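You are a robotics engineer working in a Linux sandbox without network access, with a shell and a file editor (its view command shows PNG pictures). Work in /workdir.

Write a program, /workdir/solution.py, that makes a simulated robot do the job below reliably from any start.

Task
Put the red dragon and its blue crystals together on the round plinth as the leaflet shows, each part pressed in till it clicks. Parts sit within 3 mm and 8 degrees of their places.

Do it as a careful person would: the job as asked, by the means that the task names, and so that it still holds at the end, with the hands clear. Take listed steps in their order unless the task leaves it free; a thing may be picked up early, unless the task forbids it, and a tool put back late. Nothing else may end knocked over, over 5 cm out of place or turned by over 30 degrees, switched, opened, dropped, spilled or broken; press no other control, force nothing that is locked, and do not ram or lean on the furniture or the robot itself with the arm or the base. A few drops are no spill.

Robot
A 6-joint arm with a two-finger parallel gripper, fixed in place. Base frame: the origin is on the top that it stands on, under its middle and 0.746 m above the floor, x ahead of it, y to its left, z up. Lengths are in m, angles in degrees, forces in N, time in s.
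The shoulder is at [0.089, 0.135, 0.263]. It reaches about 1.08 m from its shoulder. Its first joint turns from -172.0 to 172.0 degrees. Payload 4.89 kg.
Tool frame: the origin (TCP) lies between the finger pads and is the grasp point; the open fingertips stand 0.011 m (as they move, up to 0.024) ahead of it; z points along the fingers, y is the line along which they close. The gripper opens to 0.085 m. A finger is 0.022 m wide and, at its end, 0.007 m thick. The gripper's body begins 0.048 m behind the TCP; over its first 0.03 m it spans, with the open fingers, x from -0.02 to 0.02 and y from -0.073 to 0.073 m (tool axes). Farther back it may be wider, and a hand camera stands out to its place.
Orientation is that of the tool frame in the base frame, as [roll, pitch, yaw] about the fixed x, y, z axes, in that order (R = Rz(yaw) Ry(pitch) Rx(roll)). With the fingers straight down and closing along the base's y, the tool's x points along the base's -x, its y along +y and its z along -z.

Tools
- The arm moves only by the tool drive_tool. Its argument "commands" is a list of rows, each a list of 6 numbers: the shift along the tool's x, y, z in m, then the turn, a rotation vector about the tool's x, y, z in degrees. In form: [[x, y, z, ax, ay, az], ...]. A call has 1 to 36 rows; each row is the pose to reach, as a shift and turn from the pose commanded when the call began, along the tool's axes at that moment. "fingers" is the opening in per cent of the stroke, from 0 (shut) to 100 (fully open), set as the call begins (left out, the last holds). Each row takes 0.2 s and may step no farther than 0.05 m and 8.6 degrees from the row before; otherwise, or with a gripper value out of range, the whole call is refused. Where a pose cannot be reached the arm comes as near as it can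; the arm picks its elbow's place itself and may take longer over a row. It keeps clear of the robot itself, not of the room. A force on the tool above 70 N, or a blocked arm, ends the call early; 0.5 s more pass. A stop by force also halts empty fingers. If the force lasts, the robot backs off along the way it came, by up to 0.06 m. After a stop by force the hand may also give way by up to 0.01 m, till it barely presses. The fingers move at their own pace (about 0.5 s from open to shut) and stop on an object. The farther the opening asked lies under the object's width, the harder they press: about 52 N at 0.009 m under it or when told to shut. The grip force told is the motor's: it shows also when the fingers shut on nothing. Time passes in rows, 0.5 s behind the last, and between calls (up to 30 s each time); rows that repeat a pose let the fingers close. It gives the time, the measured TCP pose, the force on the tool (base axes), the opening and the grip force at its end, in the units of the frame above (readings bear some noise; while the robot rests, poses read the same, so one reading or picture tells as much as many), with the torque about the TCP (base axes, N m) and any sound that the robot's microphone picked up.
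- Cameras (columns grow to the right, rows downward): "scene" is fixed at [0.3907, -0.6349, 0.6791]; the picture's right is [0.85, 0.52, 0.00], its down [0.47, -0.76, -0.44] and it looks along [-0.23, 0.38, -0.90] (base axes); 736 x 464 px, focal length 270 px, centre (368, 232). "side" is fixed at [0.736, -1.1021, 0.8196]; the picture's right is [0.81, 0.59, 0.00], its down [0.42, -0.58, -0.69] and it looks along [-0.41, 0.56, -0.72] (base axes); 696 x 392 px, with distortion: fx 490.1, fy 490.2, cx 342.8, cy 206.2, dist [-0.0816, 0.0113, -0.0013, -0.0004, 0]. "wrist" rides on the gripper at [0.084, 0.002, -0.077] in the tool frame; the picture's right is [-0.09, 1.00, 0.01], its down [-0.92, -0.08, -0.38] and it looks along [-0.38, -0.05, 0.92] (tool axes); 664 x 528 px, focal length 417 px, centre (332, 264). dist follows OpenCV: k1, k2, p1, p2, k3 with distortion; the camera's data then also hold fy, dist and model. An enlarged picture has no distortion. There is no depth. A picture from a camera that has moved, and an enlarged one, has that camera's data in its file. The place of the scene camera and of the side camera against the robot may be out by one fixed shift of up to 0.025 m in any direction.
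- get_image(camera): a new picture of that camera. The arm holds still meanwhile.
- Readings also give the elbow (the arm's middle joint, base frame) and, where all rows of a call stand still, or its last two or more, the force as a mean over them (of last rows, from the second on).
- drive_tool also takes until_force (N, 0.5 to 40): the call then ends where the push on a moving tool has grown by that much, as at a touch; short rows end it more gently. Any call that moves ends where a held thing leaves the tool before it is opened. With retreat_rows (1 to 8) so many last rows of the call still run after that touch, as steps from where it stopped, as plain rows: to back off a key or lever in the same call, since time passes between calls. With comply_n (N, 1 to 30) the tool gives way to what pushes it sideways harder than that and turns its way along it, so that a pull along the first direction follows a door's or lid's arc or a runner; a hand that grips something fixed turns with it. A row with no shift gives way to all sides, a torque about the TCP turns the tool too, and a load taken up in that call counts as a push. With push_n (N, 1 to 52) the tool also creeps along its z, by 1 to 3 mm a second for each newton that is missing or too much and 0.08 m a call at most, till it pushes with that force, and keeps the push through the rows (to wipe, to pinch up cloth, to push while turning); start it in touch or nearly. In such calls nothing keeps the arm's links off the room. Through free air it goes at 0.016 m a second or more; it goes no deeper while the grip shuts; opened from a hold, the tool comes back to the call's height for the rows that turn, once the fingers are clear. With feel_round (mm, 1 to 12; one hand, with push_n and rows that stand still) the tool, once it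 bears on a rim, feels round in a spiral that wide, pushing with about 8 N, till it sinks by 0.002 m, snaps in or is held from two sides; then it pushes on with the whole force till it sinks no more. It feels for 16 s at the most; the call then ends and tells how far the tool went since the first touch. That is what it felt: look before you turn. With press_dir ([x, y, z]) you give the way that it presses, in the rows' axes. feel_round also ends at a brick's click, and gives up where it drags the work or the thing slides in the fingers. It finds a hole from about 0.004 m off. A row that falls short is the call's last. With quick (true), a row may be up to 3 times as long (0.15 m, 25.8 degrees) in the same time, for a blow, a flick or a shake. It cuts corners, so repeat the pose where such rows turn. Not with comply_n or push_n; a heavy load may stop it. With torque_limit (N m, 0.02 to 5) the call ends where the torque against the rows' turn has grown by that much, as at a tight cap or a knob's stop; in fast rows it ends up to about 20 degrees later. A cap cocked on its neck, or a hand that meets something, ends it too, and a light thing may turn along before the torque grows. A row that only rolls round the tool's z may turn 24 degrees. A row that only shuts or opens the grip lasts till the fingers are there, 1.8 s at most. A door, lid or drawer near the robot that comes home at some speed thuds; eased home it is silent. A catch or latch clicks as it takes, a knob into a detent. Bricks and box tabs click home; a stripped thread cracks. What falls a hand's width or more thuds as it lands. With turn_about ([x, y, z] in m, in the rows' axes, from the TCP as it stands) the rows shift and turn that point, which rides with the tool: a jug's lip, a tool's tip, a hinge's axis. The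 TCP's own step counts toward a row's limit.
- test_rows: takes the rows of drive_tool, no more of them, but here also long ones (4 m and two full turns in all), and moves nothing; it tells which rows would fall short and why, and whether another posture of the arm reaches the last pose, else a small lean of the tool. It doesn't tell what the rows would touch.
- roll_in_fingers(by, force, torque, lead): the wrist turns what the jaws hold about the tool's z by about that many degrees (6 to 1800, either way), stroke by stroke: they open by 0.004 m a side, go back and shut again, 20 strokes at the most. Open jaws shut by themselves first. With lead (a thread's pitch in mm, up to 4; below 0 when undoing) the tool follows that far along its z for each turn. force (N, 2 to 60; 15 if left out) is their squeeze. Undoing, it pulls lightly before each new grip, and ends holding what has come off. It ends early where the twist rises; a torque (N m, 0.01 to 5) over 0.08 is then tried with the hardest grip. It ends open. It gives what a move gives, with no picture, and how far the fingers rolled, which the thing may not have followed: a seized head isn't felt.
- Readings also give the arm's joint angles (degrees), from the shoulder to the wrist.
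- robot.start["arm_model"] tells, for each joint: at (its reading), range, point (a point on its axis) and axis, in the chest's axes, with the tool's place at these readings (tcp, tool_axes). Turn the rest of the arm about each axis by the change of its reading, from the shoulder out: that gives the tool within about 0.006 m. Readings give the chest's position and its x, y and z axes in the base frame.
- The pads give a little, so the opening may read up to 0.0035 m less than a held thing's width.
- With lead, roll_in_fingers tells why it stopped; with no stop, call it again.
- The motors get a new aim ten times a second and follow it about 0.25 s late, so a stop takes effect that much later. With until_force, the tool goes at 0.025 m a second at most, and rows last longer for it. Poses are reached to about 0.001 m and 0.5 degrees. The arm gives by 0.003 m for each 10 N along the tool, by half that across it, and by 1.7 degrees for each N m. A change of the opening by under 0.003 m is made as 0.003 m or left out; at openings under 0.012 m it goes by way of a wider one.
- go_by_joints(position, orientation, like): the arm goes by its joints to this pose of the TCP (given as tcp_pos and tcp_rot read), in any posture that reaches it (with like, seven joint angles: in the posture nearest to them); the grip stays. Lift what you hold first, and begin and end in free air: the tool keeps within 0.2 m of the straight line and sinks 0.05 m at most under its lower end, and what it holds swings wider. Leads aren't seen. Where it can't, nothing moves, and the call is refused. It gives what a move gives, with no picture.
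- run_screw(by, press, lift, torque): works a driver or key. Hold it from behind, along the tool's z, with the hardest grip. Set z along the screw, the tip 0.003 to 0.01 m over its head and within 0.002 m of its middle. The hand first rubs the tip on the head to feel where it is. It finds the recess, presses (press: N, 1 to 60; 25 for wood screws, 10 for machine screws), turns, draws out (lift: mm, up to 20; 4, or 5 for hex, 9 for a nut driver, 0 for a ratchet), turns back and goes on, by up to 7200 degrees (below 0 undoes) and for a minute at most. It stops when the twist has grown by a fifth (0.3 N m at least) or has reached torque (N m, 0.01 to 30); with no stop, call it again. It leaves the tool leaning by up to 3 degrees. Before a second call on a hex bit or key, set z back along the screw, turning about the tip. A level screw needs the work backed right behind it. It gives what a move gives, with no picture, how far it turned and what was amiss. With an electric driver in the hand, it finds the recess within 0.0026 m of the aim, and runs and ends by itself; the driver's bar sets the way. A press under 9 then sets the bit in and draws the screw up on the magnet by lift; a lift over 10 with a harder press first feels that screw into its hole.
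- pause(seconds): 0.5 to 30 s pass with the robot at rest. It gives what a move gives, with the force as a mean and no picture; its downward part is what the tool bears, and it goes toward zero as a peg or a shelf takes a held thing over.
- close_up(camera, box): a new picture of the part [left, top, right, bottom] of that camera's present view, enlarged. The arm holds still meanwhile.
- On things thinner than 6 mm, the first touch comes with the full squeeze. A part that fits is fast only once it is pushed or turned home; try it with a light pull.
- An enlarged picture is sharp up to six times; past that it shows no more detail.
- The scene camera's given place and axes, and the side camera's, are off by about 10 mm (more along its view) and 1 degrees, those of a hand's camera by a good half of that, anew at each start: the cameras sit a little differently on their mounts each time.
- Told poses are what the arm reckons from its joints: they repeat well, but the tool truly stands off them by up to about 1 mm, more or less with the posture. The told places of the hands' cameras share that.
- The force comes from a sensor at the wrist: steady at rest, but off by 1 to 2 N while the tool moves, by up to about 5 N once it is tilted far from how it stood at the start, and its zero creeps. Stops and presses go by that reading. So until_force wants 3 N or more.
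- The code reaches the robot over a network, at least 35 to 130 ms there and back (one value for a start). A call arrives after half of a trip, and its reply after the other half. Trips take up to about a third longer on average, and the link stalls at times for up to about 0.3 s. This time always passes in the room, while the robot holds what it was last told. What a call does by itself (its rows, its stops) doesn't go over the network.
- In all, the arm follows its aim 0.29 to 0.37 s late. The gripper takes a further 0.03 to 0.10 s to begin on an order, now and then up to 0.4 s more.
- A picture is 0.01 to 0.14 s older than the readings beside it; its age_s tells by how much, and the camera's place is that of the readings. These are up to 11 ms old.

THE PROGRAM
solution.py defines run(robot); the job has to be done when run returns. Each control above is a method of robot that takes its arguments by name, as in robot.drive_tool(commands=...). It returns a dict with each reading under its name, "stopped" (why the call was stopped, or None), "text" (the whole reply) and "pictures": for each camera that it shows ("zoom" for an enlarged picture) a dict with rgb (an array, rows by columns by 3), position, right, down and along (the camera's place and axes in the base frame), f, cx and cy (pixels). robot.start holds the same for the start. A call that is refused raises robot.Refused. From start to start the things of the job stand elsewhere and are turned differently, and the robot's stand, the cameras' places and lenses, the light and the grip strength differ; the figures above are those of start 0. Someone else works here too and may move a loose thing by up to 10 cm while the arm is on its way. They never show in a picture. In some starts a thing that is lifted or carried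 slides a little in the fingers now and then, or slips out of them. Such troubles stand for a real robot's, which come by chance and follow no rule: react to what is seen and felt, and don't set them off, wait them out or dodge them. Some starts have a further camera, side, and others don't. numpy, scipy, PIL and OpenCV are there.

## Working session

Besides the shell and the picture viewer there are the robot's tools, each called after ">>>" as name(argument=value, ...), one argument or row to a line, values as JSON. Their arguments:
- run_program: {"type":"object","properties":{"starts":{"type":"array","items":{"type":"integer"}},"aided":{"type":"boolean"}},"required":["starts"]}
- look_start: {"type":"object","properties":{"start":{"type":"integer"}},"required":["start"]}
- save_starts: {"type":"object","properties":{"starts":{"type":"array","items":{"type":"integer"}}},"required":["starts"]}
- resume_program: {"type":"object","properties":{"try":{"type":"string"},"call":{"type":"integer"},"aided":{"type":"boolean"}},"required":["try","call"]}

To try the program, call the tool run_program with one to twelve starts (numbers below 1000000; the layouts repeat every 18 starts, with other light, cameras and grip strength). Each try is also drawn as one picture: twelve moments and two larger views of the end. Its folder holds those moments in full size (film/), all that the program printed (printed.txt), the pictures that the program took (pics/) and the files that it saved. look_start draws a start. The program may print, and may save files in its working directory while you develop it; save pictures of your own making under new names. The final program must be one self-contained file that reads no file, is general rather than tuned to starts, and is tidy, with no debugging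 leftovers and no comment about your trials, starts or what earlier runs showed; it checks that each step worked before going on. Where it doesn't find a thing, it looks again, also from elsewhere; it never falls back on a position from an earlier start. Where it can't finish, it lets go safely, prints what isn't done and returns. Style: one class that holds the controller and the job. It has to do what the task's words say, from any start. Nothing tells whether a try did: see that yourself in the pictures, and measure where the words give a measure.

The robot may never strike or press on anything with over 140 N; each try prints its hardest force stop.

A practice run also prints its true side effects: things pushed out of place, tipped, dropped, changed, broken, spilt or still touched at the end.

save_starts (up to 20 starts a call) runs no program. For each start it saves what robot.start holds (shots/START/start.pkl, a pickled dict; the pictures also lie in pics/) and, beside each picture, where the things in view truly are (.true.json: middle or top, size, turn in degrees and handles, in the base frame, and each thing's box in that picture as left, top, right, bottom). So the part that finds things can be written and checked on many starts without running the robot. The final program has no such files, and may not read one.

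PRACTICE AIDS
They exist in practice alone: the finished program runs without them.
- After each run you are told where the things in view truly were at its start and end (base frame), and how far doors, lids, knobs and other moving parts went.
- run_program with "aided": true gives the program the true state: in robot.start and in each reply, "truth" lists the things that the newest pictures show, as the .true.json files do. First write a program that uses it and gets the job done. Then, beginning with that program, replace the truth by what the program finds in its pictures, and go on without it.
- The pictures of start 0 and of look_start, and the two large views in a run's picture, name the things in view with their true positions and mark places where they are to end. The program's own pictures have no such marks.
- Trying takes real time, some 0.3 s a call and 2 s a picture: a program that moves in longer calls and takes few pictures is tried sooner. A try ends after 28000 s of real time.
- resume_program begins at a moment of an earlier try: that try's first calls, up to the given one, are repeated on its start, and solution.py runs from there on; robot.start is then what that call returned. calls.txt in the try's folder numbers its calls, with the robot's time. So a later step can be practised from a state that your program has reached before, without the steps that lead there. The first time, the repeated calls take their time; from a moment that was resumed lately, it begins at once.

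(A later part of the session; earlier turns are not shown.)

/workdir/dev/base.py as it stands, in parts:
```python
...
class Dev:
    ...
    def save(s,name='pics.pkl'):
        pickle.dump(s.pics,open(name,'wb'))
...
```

>>> run_program(
  starts=[333,334,335,336,337,338,339,340,341,342,343,344],
)

```text
start 333: the program ran to its end; ended at 1165 s after 748 calls; force stops 0; side effects: none; picture: runs/056_start333/film.png
truly, at the start (base frame, m): dragon plinth middle [0.205, -0.533, 0.009], turned 166.0 degrees; crystal cluster middle [0.263, -0.28, 0.005], turned 91.0 degrees; dragon body middle [0.276, -0.877, 0.021], turned 97.0 degrees; dragon tail middle [0.371, -0.533, 0.008], turned -127.0 degrees; dragon wing middle [0.152, -0.784, 0.066], turned 94.0 degrees; dragon wing middle [0.12, -0.297, 0.066], turned 94.0 degrees; dragon neck middle [0.063, -0.527, 0.005], turned -74.0 degrees; dragon head middle [0.421, -0.61, 0.005], turned 107.0 degrees
truly, at the end (base frame, m): dragon plinth middle [0.204, -0.533, 0.009], turned 166.0 degrees; crystal cluster middle [0.18, -0.473, 0.041], turned -15.0 degrees; dragon body middle [0.202, -0.542, 0.054], turned 166.0 degrees; dragon tail middle [0.169, -0.602, 0.111], turned 162.0 degrees; dragon wing middle [0.267, -0.561, 0.136], turned 162.0 degrees; dragon wing middle [0.137, -0.525, 0.136], turned 166.0 degrees; dragon neck middle [0.211, -0.508, 0.111], turned 166.0 degrees; dragon head middle [0.216, -0.489, 0.155], turned 165.0 degrees; leaflet middle [-0.115, -0.592, 0.127], turned 89.0 degrees
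The dragon and its crystals are in their places.

start 334: the program ran to its end; ended at 956 s after 669 calls; force stops 0; side effects: none; picture: runs/056_start334/film.png
truly, at the start (base frame, m): dragon plinth middle [0.292, -0.556, 0.007], turned 13.0 degrees; crystal cluster middle [0.12, -0.464, 0.004], turned -43.0 degrees; dragon body middle [0.231, -0.843, 0.019], turned -16.0 degrees; dragon tail middle [0.061, -0.751, 0.015], turned -96.0 degrees; dragon wing middle [0.121, -0.819, 0.061], turned 87.0 degrees; dragon wing middle [0.148, -0.338, 0.061], turned 87.0 degrees; dragon neck middle [0.122, -0.654, 0.003], turned 164.0 degrees; dragon head middle [0.405, -0.756, 0.003], turned 16.0 degrees; leaflet middle [-0.15, -0.561, 0.134], turned 89.0 degrees
truly, at the end (base frame, m): dragon plinth middle [0.292, -0.557, 0.007], turned 13.0 degrees; crystal cluster middle [0.338, -0.597, 0.038], turned -167.0 degrees; dragon body middle [0.29, -0.549, 0.05], turned 13.0 degrees; dragon tail middle [0.292, -0.485, 0.103], turned 10.0 degrees; dragon wing middle [0.228, -0.561, 0.127], turned 10.0 degrees; dragon wing middle [0.352, -0.534, 0.127], turned 14.0 degrees; dragon neck middle [0.297, -0.581, 0.103], turned 13.0 degrees; dragon head middle [0.301, -0.599, 0.144], turned 12.0 degrees
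The dragon and its crystals are in their places.

start 335: the program ran to its end; ended at 1074 s after 739 calls; force stops 0; side effects: none; picture: runs/056_start335/film.png
truly, at the start (base frame, m): dragon plinth middle [0.043, 0.568, 0.004], turned 51.0 degrees; crystal cluster middle [-0.036, 0.286, 0.001], turned -141.0 degrees; dragon body middle [0.087, 0.898, 0.015], turned 176.0 degrees; dragon tail middle [0.047, 0.8, 0.003], turned -26.0 degrees; dragon wing middle [0.194, 0.832, 0.056], turned -91.0 degrees; dragon wing middle [0.189, 0.354, 0.056], turned -91.0 degrees; dragon neck middle [0.132, 0.348, 0.001], turned 48.0 degrees; dragon head middle [0.265, 0.439, 0.001], turned 153.0 degrees; leaflet middle [0.448, 0.553, 0.133], turned -94.0 degrees
truly, at the end (base frame, m): dragon plinth middle [0.043, 0.567, 0.004], turned 52.0 degrees; crystal cluster middle [0.102, 0.565, 0.034], turned 51.0 degrees; dragon body middle [0.036, 0.572, 0.045], turned 52.0 degrees; dragon tail middle [0.0, 0.621, 0.096], turned 49.0 degrees; dragon wing middle [-0.003, 0.525, 0.119], turned 49.0 degrees; dragon wing middle [0.074, 0.62, 0.119], turned 53.0 degrees; dragon neck middle [0.062, 0.552, 0.096], turned 51.0 degrees; dragon head middle [0.075, 0.541, 0.136], turned 51.0 degrees
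The dragon and its crystals are in their places.

start 336: the program ran to its end; ended at 1057 s after 663 calls; force stops 0; side effects: drake tail on the floor; picture: runs/056_start336/film.png
truly, at the start (base frame, m): dragon plinth middle [0.299, -0.49, 0.012], turned -100.0 degrees; crystal cluster middle [0.383, -0.18, 0.008], turned 17.0 degrees; dragon body middle [0.391, -0.836, 0.024], turned -5.0 degrees; dragon tail middle [0.419, -0.7, 0.011], turned 163.0 degrees; dragon wing middle [0.216, -0.765, 0.067], turned 93.0 degrees; dragon wing middle [0.187, -0.281, 0.067], turned 93.0 degrees; dragon neck middle [0.417, -0.222, 0.008], turned -37.0 degrees; dragon head middle [0.421, -0.383, 0.008], turned -131.0 degrees; leaflet middle [-0.001, -0.513, 0.126], turned 108.0 degrees
truly, at the end (base frame, m): dragon plinth middle [0.299, -0.49, 0.012], turned -100.0 degrees; crystal cluster middle [0.242, -0.518, 0.043], turned 80.0 degrees; dragon body middle [0.308, -0.491, 0.056], turned -100.0 degrees; dragon tail middle [0.416, -1.177, -0.72], turned -9.0 degrees; dragon wing middle [0.216, -0.765, 0.067], turned 93.0 degrees; dragon wing middle [0.187, -0.281, 0.067], turned 93.0 degrees; dragon neck middle [0.417, -0.222, 0.008], turned -37.0 degrees; dragon head middle [0.421, -0.383, 0.008], turned -131.0 degrees
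Stopped: the tail wasn't found. Not mounted: tail, right wing, left wing, neck, head.

start 337: the program ran to its end; ended at 1416 s after 909 calls; force stops 0; side effects: none; picture: runs/056_start337/film.png
truly, at the start (base frame, m): dragon plinth middle [0.237, -0.605, 0.012], turned 166.0 degrees; crystal cluster middle [0.045, -0.373, 0.008], turned 121.0 degrees; dragon body middle [0.035, -0.814, 0.024], turned -161.0 degrees; dragon tail middle [0.162, -0.91, 0.019], turned 53.0 degrees; dragon wing middle [0.115, -0.844, 0.068], turned 91.0 degrees; dragon wing middle [0.107, -0.356, 0.068], turned 91.0 degrees; dragon neck middle [0.052, -0.633, 0.008], turned -123.0 degrees; dragon head middle [0.266, -0.446, 0.007], turned -151.0 degrees
truly, at the end (base frame, m): dragon plinth middle [0.237, -0.605, 0.012], turned 166.0 degrees; crystal cluster middle [0.213, -0.545, 0.044], turned -104.0 degrees; dragon body middle [0.235, -0.614, 0.056], turned 165.0 degrees; dragon tail middle [0.201, -0.673, 0.113], turned 163.0 degrees; dragon wing middle [0.3, -0.632, 0.138], turned 164.0 degrees; dragon wing middle [0.169, -0.598, 0.138], turned 167.0 degrees; dragon neck middle [0.244, -0.579, 0.113], turned 166.0 degrees; dragon head middle [0.248, -0.561, 0.157], turned 166.0 degrees
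The dragon and its crystals are in their places.

start 338: the program ran to its end; ended at 1758 s after 996 calls; force stops 0; side effects: drake wing l on the floor; picture: runs/056_start338/film.png
truly, at the start (base frame, m): dragon plinth middle [0.207, -0.551, 0.01], turned 103.0 degrees; crystal cluster middle [0.216, -0.229, 0.006], turned 83.0 degrees; dragon body middle [0.243, -0.883, 0.021], turned -17.0 degrees; dragon tail middle [0.407, -0.798, 0.017], turned -143.0 degrees; dragon wing middle [0.153, -0.808, 0.062], turned 94.0 degrees; dragon wing middle [0.116, -0.329, 0.062], turned 94.0 degrees; dragon neck middle [0.076, -0.541, 0.006], turned -95.0 degrees; dragon head middle [0.356, -0.609, 0.006], turned 123.0 degrees
truly, at the end (base frame, m): dragon plinth middle [0.207, -0.551, 0.01], turned 103.0 degrees; crystal cluster middle [0.246, -0.506, 0.039], turned 12.0 degrees; dragon body middle [0.199, -0.553, 0.051], turned 103.0 degrees; dragon tail middle [0.136, -0.551, 0.103], turned 100.0 degrees; dragon wing middle [0.549, -1.059, -0.737], turned -131.0 degrees; dragon wing middle [0.116, -0.329, 0.062], turned 94.0 degrees; dragon neck middle [0.076, -0.541, 0.006], turned -95.0 degrees; dragon head middle [0.356, -0.575, 0.006], turned 88.0 degrees
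Stopped: the right wing wasn't found. Not mounted: right wing, left wing, neck, head.

start 339: the program ran to its end; ended at 1075 s after 733 calls; force stops 0; side effects: none; picture: runs/056_start339/film.png
truly, at the start (base frame, m): dragon plinth middle [0.219, -0.514, 0.007], turned -90.0 degrees; crystal cluster middle [-0.022, -0.395, 0.003], turned 86.0 degrees; dragon body middle [0.02, -0.767, 0.019], turned -11.0 degrees; dragon tail middle [0.365, -0.757, 0.015], turned -57.0 degrees; dragon wing middle [0.106, -0.811, 0.062], turned 94.0 degrees; dragon wing middle [0.075, -0.326, 0.062], turned 94.0 degrees; dragon neck middle [0.073, -0.507, 0.003], turned -116.0 degrees; dragon head middle [0.237, -0.26, 0.003], turned -139.0 degrees; leaflet middle [-0.171, -0.603, 0.121], turned 100.0 degrees
truly, at the end (base frame, m): dragon plinth middle [0.219, -0.512, 0.007], turned -90.0 degrees; crystal cluster middle [0.168, -0.55, 0.038], turned -180.0 degrees; dragon body middle [0.228, -0.512, 0.051], turned -90.0 degrees; dragon tail middle [0.293, -0.528, 0.106], turned -91.0 degrees; dragon wing middle [0.229, -0.447, 0.13], turned -92.0 degrees; dragon wing middle [0.229, -0.578, 0.13], turned -89.0 degrees; dragon neck middle [0.194, -0.512, 0.106], turned -90.0 degrees; dragon head middle [0.175, -0.512, 0.149], turned -90.0 degrees
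The dragon and its crystals are in their places.

start 340: the program ran to its end; ended at 919 s after 618 calls; force stops 0; side effects: none; picture: runs/056_start340/film.png
truly, at the start (base frame, m): dragon plinth middle [0.149, -0.526, 0.004], turned -124.0 degrees; crystal cluster middle [0.315, -0.499, 0.001], turned 166.0 degrees; dragon body middle [0.044, -0.772, 0.016], turned 180.0 degrees; dragon tail middle [0.24, -0.67, 0.012], turned -69.0 degrees; dragon wing middle [0.152, -0.781, 0.059], turned 95.0 degrees; dragon wing middle [0.113, -0.299, 0.059], turned 95.0 degrees; dragon neck middle [0.283, -0.398, 0.001], turned 18.0 degrees; dragon head middle [0.372, -0.528, 0.0], turned 169.0 degrees; leaflet middle [-0.142, -0.49, 0.131], turned 94.0 degrees
truly, at the end (base frame, m): dragon plinth middle [0.148, -0.526, 0.004], turned -124.0 degrees; crystal cluster middle [0.086, -0.528, 0.035], turned 56.0 degrees; dragon body middle [0.156, -0.531, 0.047], turned -124.0 degrees; dragon tail middle [0.199, -0.58, 0.102], turned -125.0 degrees; dragon wing middle [0.195, -0.48, 0.126], turned -129.0 degrees; dragon wing middle [0.12, -0.585, 0.126], turned -122.0 degrees; dragon neck middle [0.127, -0.512, 0.102], turned -124.0 degrees; dragon head middle [0.112, -0.502, 0.144], turned -124.0 degrees; leaflet middle [-0.142, -0.49, 0.131], turned 94.0 degrees
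The dragon and its crystals are in their places.

start 341: the program ran to its end; ended at 1266 s after 835 calls; force stops 0; side effects: none; picture: runs/056_start341/film.png
truly, at the start (base frame, m): dragon plinth middle [0.234, -0.648, 0.009], turned -31.0 degrees; crystal cluster middle [-0.003, -0.433, 0.005], turned -150.0 degrees; dragon body middle [0.166, -0.859, 0.02], turned 140.0 degrees; dragon tail middle [0.326, -0.887, 0.016], turned 131.0 degrees; dragon wing middle [0.075, -0.823, 0.062], turned 86.0 degrees; dragon wing middle [0.11, -0.343, 0.062], turned 86.0 degrees; dragon neck middle [0.039, -0.561, 0.005], turned -130.0 degrees; dragon head middle [0.244, -0.501, 0.005], turned -104.0 degrees
truly, at the end (base frame, m): dragon plinth middle [0.234, -0.648, 0.009], turned -31.0 degrees; crystal cluster middle [0.239, -0.709, 0.039], turned -121.0 degrees; dragon body middle [0.238, -0.641, 0.051], turned -32.0 degrees; dragon tail middle [0.284, -0.597, 0.104], turned -34.0 degrees; dragon wing middle [0.184, -0.608, 0.127], turned -31.0 degrees; dragon wing middle [0.292, -0.673, 0.127], turned -30.0 degrees; dragon neck middle [0.221, -0.669, 0.104], turned -31.0 degrees; dragon head middle [0.211, -0.684, 0.145], turned -31.0 degrees
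The dragon and its crystals are in their places.

start 342: the program ran to its end; ended at 981 s after 629 calls; force stops 0; side effects: none; picture: runs/056_start342/film.png
truly, at the start (base frame, m): dragon plinth middle [0.151, -0.537, 0.008], turned 158.0 degrees; crystal cluster middle [0.379, -0.507, 0.005], turned 117.0 degrees; dragon body middle [0.363, -0.82, 0.02], turned 142.0 degrees; dragon tail middle [0.433, -0.669, 0.016], turned 95.0 degrees; dragon wing middle [0.173, -0.807, 0.064], turned 90.0 degrees; dragon wing middle [0.173, -0.322, 0.064], turned 90.0 degrees; dragon neck middle [0.315, -0.277, 0.004], turned -128.0 degrees; dragon head middle [0.461, -0.502, 0.004], turned 18.0 degrees; leaflet middle [-0.074, -0.509, 0.122], turned 89.0 degrees
truly, at the end (base frame, m): dragon plinth middle [0.151, -0.536, 0.008], turned 157.0 degrees; crystal cluster middle [0.136, -0.475, 0.04], turned 68.0 degrees; dragon body middle [0.147, -0.545, 0.052], turned 157.0 degrees; dragon tail middle [0.107, -0.597, 0.108], turned 155.0 degrees; dragon wing middle [0.208, -0.571, 0.132], turned 156.0 degrees; dragon wing middle [0.086, -0.52, 0.132], turned 159.0 degrees; dragon neck middle [0.161, -0.512, 0.108], turned 157.0 degrees; dragon head middle [0.168, -0.495, 0.151], turned 158.0 degrees; leaflet middle [-0.074, -0.509, 0.122], turned 89.0 degrees
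The dragon and its crystals are in their places.

start 343: the program ran to its end; ended at 1219 s after 785 calls; force stops 0; side effects: none; picture: runs/056_start343/film.png
truly, at the start (base frame, m): dragon plinth middle [0.529, -0.373, 0.013], turned 104.0 degrees; crystal cluster middle [0.411, -0.247, 0.01], turned -155.0 degrees; dragon body middle [0.728, -0.514, 0.024], turned 51.0 degrees; dragon tail middle [0.633, -0.599, 0.012], turned 13.0 degrees; dragon wing middle [0.509, -0.579, 0.063], turned 129.0 degrees; dragon wing middle [0.212, -0.208, 0.063], turned 129.0 degrees; dragon neck middle [0.257, -0.37, 0.009], turned 52.0 degrees; dragon head middle [0.319, -0.413, 0.009], turned 69.0 degrees
truly, at the end (base frame, m): dragon plinth middle [0.529, -0.373, 0.013], turned 104.0 degrees; crystal cluster middle [0.565, -0.328, 0.041], turned -167.0 degrees; dragon body middle [0.521, -0.375, 0.053], turned 104.0 degrees; dragon tail middle [0.461, -0.374, 0.103], turned 102.0 degrees; dragon wing middle [0.534, -0.433, 0.125], turned 102.0 degrees; dragon wing middle [0.506, -0.317, 0.125], turned 105.0 degrees; dragon neck middle [0.552, -0.367, 0.103], turned 104.0 degrees; dragon head middle [0.568, -0.363, 0.142], turned 104.0 degrees
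The dragon and its crystals are in their places.

start 344: the program ran to its end; ended at 1075 s after 768 calls; force stops 0; side effects: none; picture: runs/056_start344/film.png
truly, at the start (base frame, m): dragon plinth middle [0.483, -0.227, 0.012], turned 123.0 degrees; crystal cluster middle [0.224, -0.217, 0.008], turned 63.0 degrees; dragon body middle [0.825, -0.343, 0.023], turned 138.0 degrees; dragon tail middle [0.683, -0.333, 0.019], turned -10.0 degrees; dragon wing middle [0.702, -0.458, 0.064], turned 140.0 degrees; dragon wing middle [0.336, -0.15, 0.064], turned 140.0 degrees; dragon neck middle [0.613, -0.041, 0.008], turned -131.0 degrees; dragon head middle [0.695, -0.135, 0.008], turned -140.0 degrees; leaflet middle [0.383, -0.505, 0.128], turned 136.0 degrees
truly, at the end (base frame, m): dragon plinth middle [0.483, -0.227, 0.012], turned 123.0 degrees; crystal cluster middle [0.504, -0.172, 0.041], turned 33.0 degrees; dragon body middle [0.476, -0.232, 0.053], turned 123.0 degrees; dragon tail middle [0.418, -0.251, 0.104], turned 120.0 degrees; dragon wing middle [0.509, -0.284, 0.127], turned 121.0 degrees; dragon wing middle [0.443, -0.18, 0.127], turned 124.0 degrees; dragon neck middle [0.504, -0.214, 0.104], turned 123.0 degrees; dragon head middle [0.518, -0.204, 0.145], turned 125.0 degrees
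The dragon and its crystals are in their places.
```

```bash
cd /workdir && cp solution.py dev/built_056.py; for s in 333 334 335 337 339 340 341 342 343 344; do rm -rf runs/056_start$s/pics; done; ls runs/056_start336/pics | head -5; ls runs/056_start336/pics | wc -l; ls runs/056_start338/pics | wc -l; cat dev/t54.py; grep -n -v drive_tool runs/056_start336/calls.txt | sed -n '55,130p' | tr '\n' ';'
```

```text
000_scene.json
000_scene.png
000_side.json
000_side.png
000_wrist.json
346
544
from devjob import *
from PIL import Image
f=sys.argv[1]; ims=[loadview(f,int(n)).rgb.clip(0,255).astype(np.uint8) for n in sys.argv[2:]]
ims=[cv2.resize(i,(480,382),interpolation=cv2.INTER_AREA) for i in ims]
while len(ims)%4: ims.append(ims[0]*0)
Image.fromarray(np.vstack([np.hstack(ims[k:k+4]) for k in range(0,len(ims),4)])).save('/workdir/v/a.png')
231:231 356.4 s close_up;235:235 362.7 s close_up;242:242 382.6 s close_up;252:252 404.5 s get_image;255:255 407.4 s close_up;258:258 410.6 s close_up;262:262 416.5 s close_up;267:267 424.0 s close_up;274:274 439.3 s close_up;298:298 467.1 s close_up;301:301 470.5 s close_up;304:304 481.7 s get_image;307:307 484.7 s close_up;310:310 490.2 s close_up;314:314 501.5 s close_up;321:321 511.5 s get_image;324:324 514.5 s close_up;327:327 519.8 s close_up;331:331 528.1 s close_up;336:336 535.6 s close_up;342:342 544.1 s close_up;354:354 559.4 s get_image;357:357 562.0 s close_up;360:360 565.5 s close_up;364:364 575.6 s close_up;369:369 583.1 s close_up;373:373 588.5 s close_up;386:386 603.8 s get_image;389:389 607.4 s close_up;392:392 612.1 s close_up;397:397 628.8 s close_up;401:401 634.9 s close_up;405:405 640.6 s get_image;408:408 643.8 s get_image;411:411 647.2 s get_image;414:414 650.4 s get_image;417:417 654.1 s get_image;420:420 659.1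 s get_image;423:423 664.6 s get_image;426:426 669.5 s get_image;429:429 675.2 s get_image;432:432 679.2 s get_image;435:435 684.9 s get_image;438:438 691.5 s get_image;443:443 704.6 s get_image;446:446 707.6 s get_image;449:449 713.5 s get_image;452:452 717.0 s get_image;455:455 720.1 s get_image;458:458 725.9 s get_image;461:461 729.2 s get_image;464:464 733.7 s get_image;467:467 738.1 s get_image;470:470 741.9 s get_image;473:473 746.5 s get_image;476:476 751.4 s get_image;479:479 756.4 s get_image;482:482 761.0 s get_image;485:485 766.2 s get_image;489:489 775.7 s get_image;492:492 781.9 s get_image;495:495 785.5 s get_image;498:498 788.6 s get_image;501:501 794.2 s get_image;504:504 797.5 s get_image;507:507 802.1 s get_image;510:510 806.4 s get_image;513:513 812.0 s get_image;516:516 816.3 s get_image;519:519 821.1 s get_image;522:522 826.1 s get_image;525:525 830.7 s get_image;528:528 836.0 s get_image;532:532 845.5 s get_image;535:535 851.9 s get_image;538:538 855.2 s get_image;
```

View /workdir/runs/056_start336/film.png

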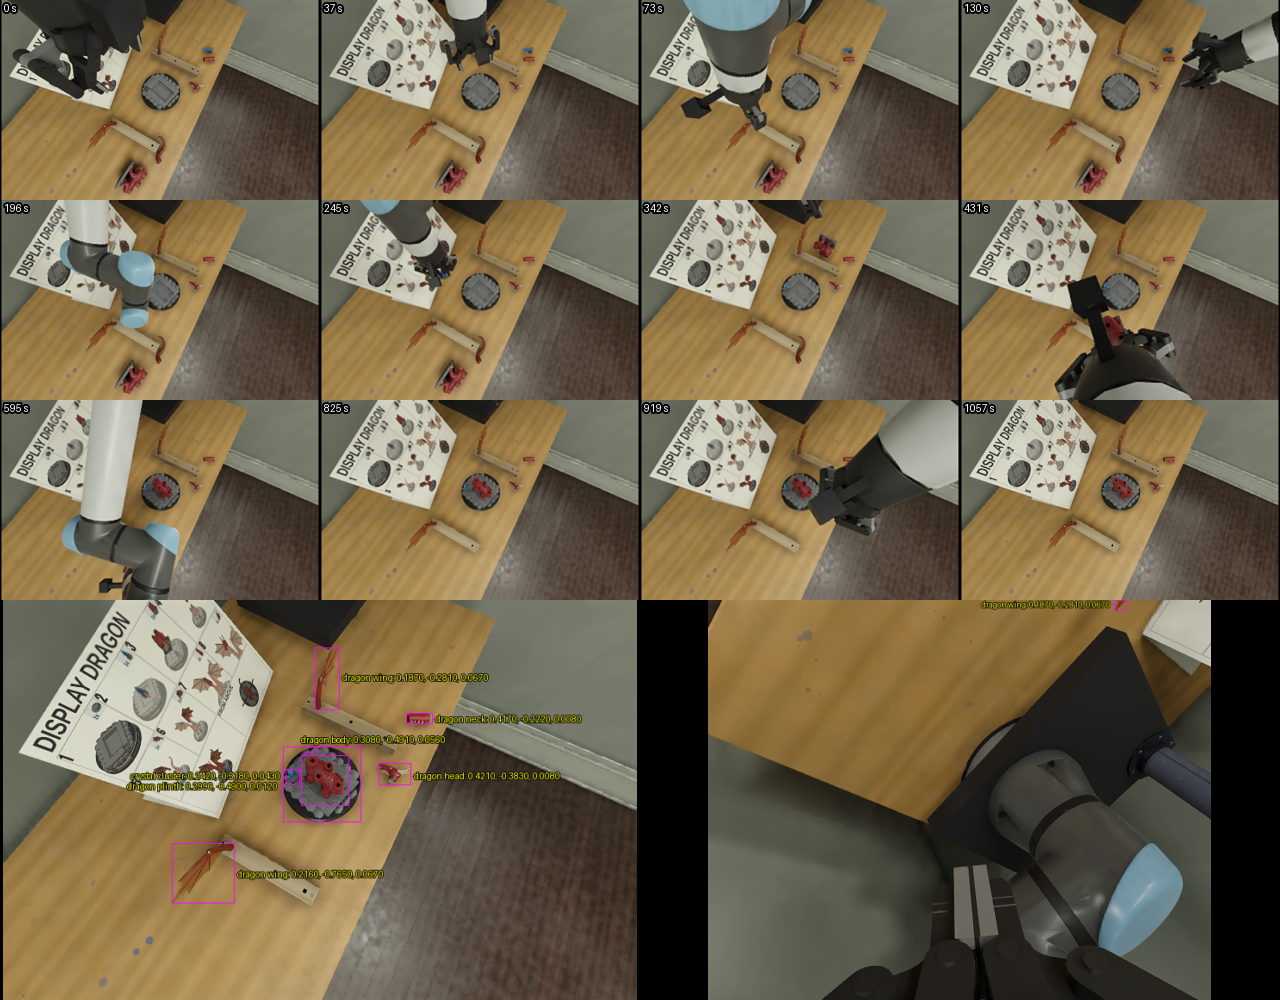

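View /workdir/runs/056_start338/film.png

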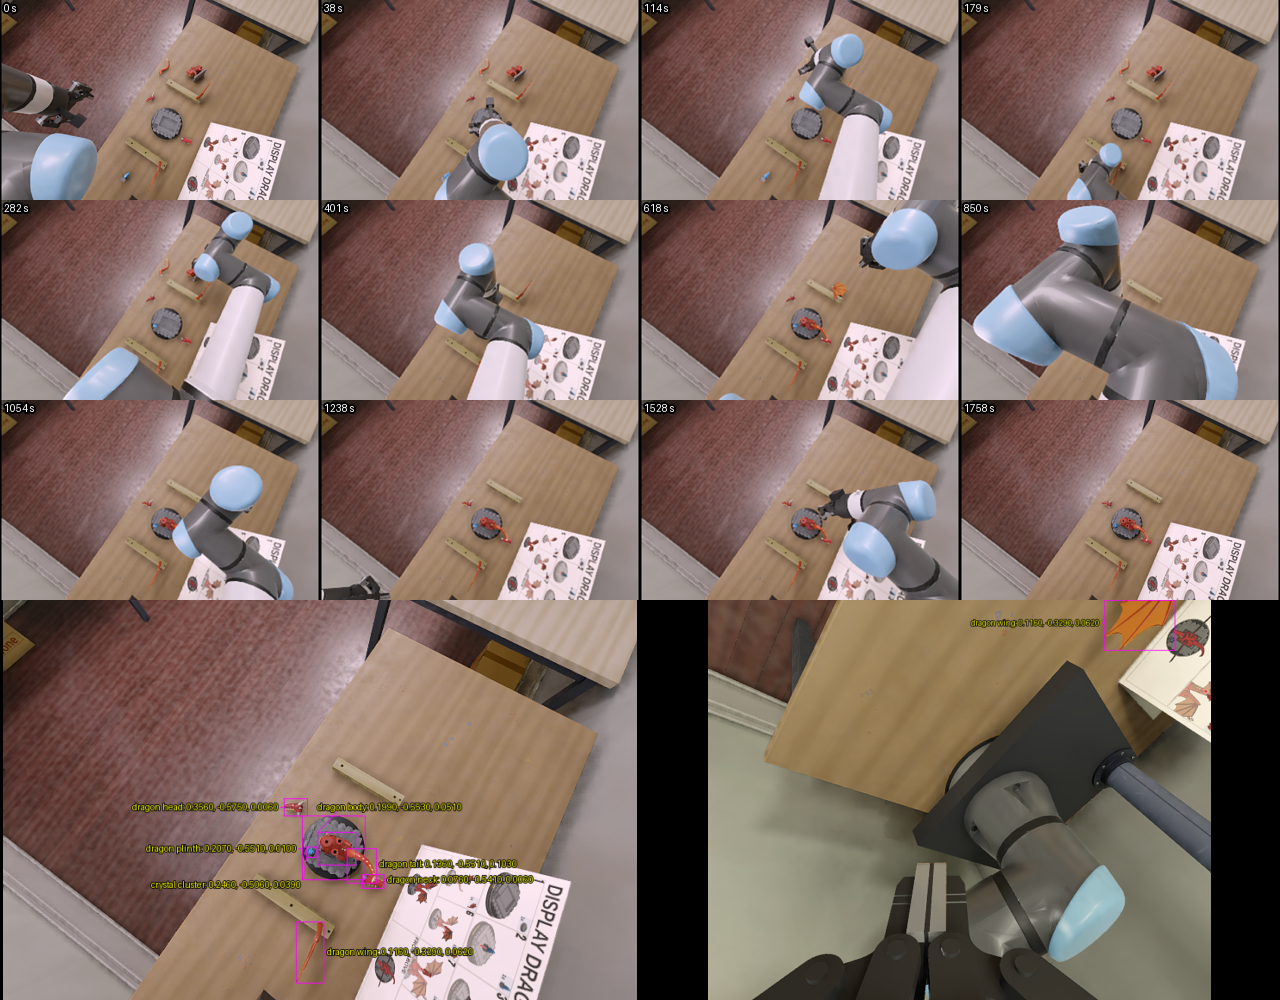

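```bash
cd /workdir && cat > dev/pm.py <<'EOF'
import sys,glob,cv2,numpy as np,os
from PIL import Image
f=sys.argv[1]; a,b=int(sys.argv[2]),int(sys.argv[3]); W=int(sys.argv[4]) if len(sys.argv)>4 else 390
calls=[l.split() for l in open(f'/workdir/runs/{f}/calls.txt') if 'close_up' in l or 'get_image' in l]
fs=[x for x in sorted(glob.glob(f'/workdir/runs/{f}/pics/*.png')) if not os.path.basename(x).startswith('000')]
print(len(calls),len(fs))
ims=[]
for c,x in zip(calls,fs):
    if a<=int(c[0])<=b:
        i=cv2.resize(np.array(Image.open(x).convert('RGB')),(W,W*528//664),interpolation=cv2.INTER_AREA)
        cv2.putText(i,f'{c[0]} {c[1]}s {os.path.basename(x)[:3]}',(4,16),0,.55,(0,255,255),2); ims.append(i)
n=1960//W
while len(ims)%n: ims.append(ims[0]*0)
Image.fromarray(np.vstack([np.hstack(ims[k:k+n]) for k in range(0,len(ims),n)])).save('/workdir/v/'+(sys.argv[5] if len(sys.argv)>5 else 'a')+'.png')
EOF
python3 dev/pm.py 056_start336 304 408 390 a; python3 dev/pm.py 056_start338 370 520 320 b;  sed -n '392,406p' runs/056_start336/calls.txt
```

```text
170 170
269 269
392 612.1 s close_up
393 621.7 s drive_tool
394 622.9 s drive_tool
395 626.9 s drive_tool
396 628.7 s drive_tool
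397 628.8 s close_up
398 631.4 s drive_tool
399 632.9 s drive_tool
400 634.8 s drive_tool
401 634.9 s close_up
402 638.0 s drive_tool
403 639.6 s drive_tool
404 640.5 s drive_tool
405 640.6 s get_image
406 642.8 s drive_tool
```

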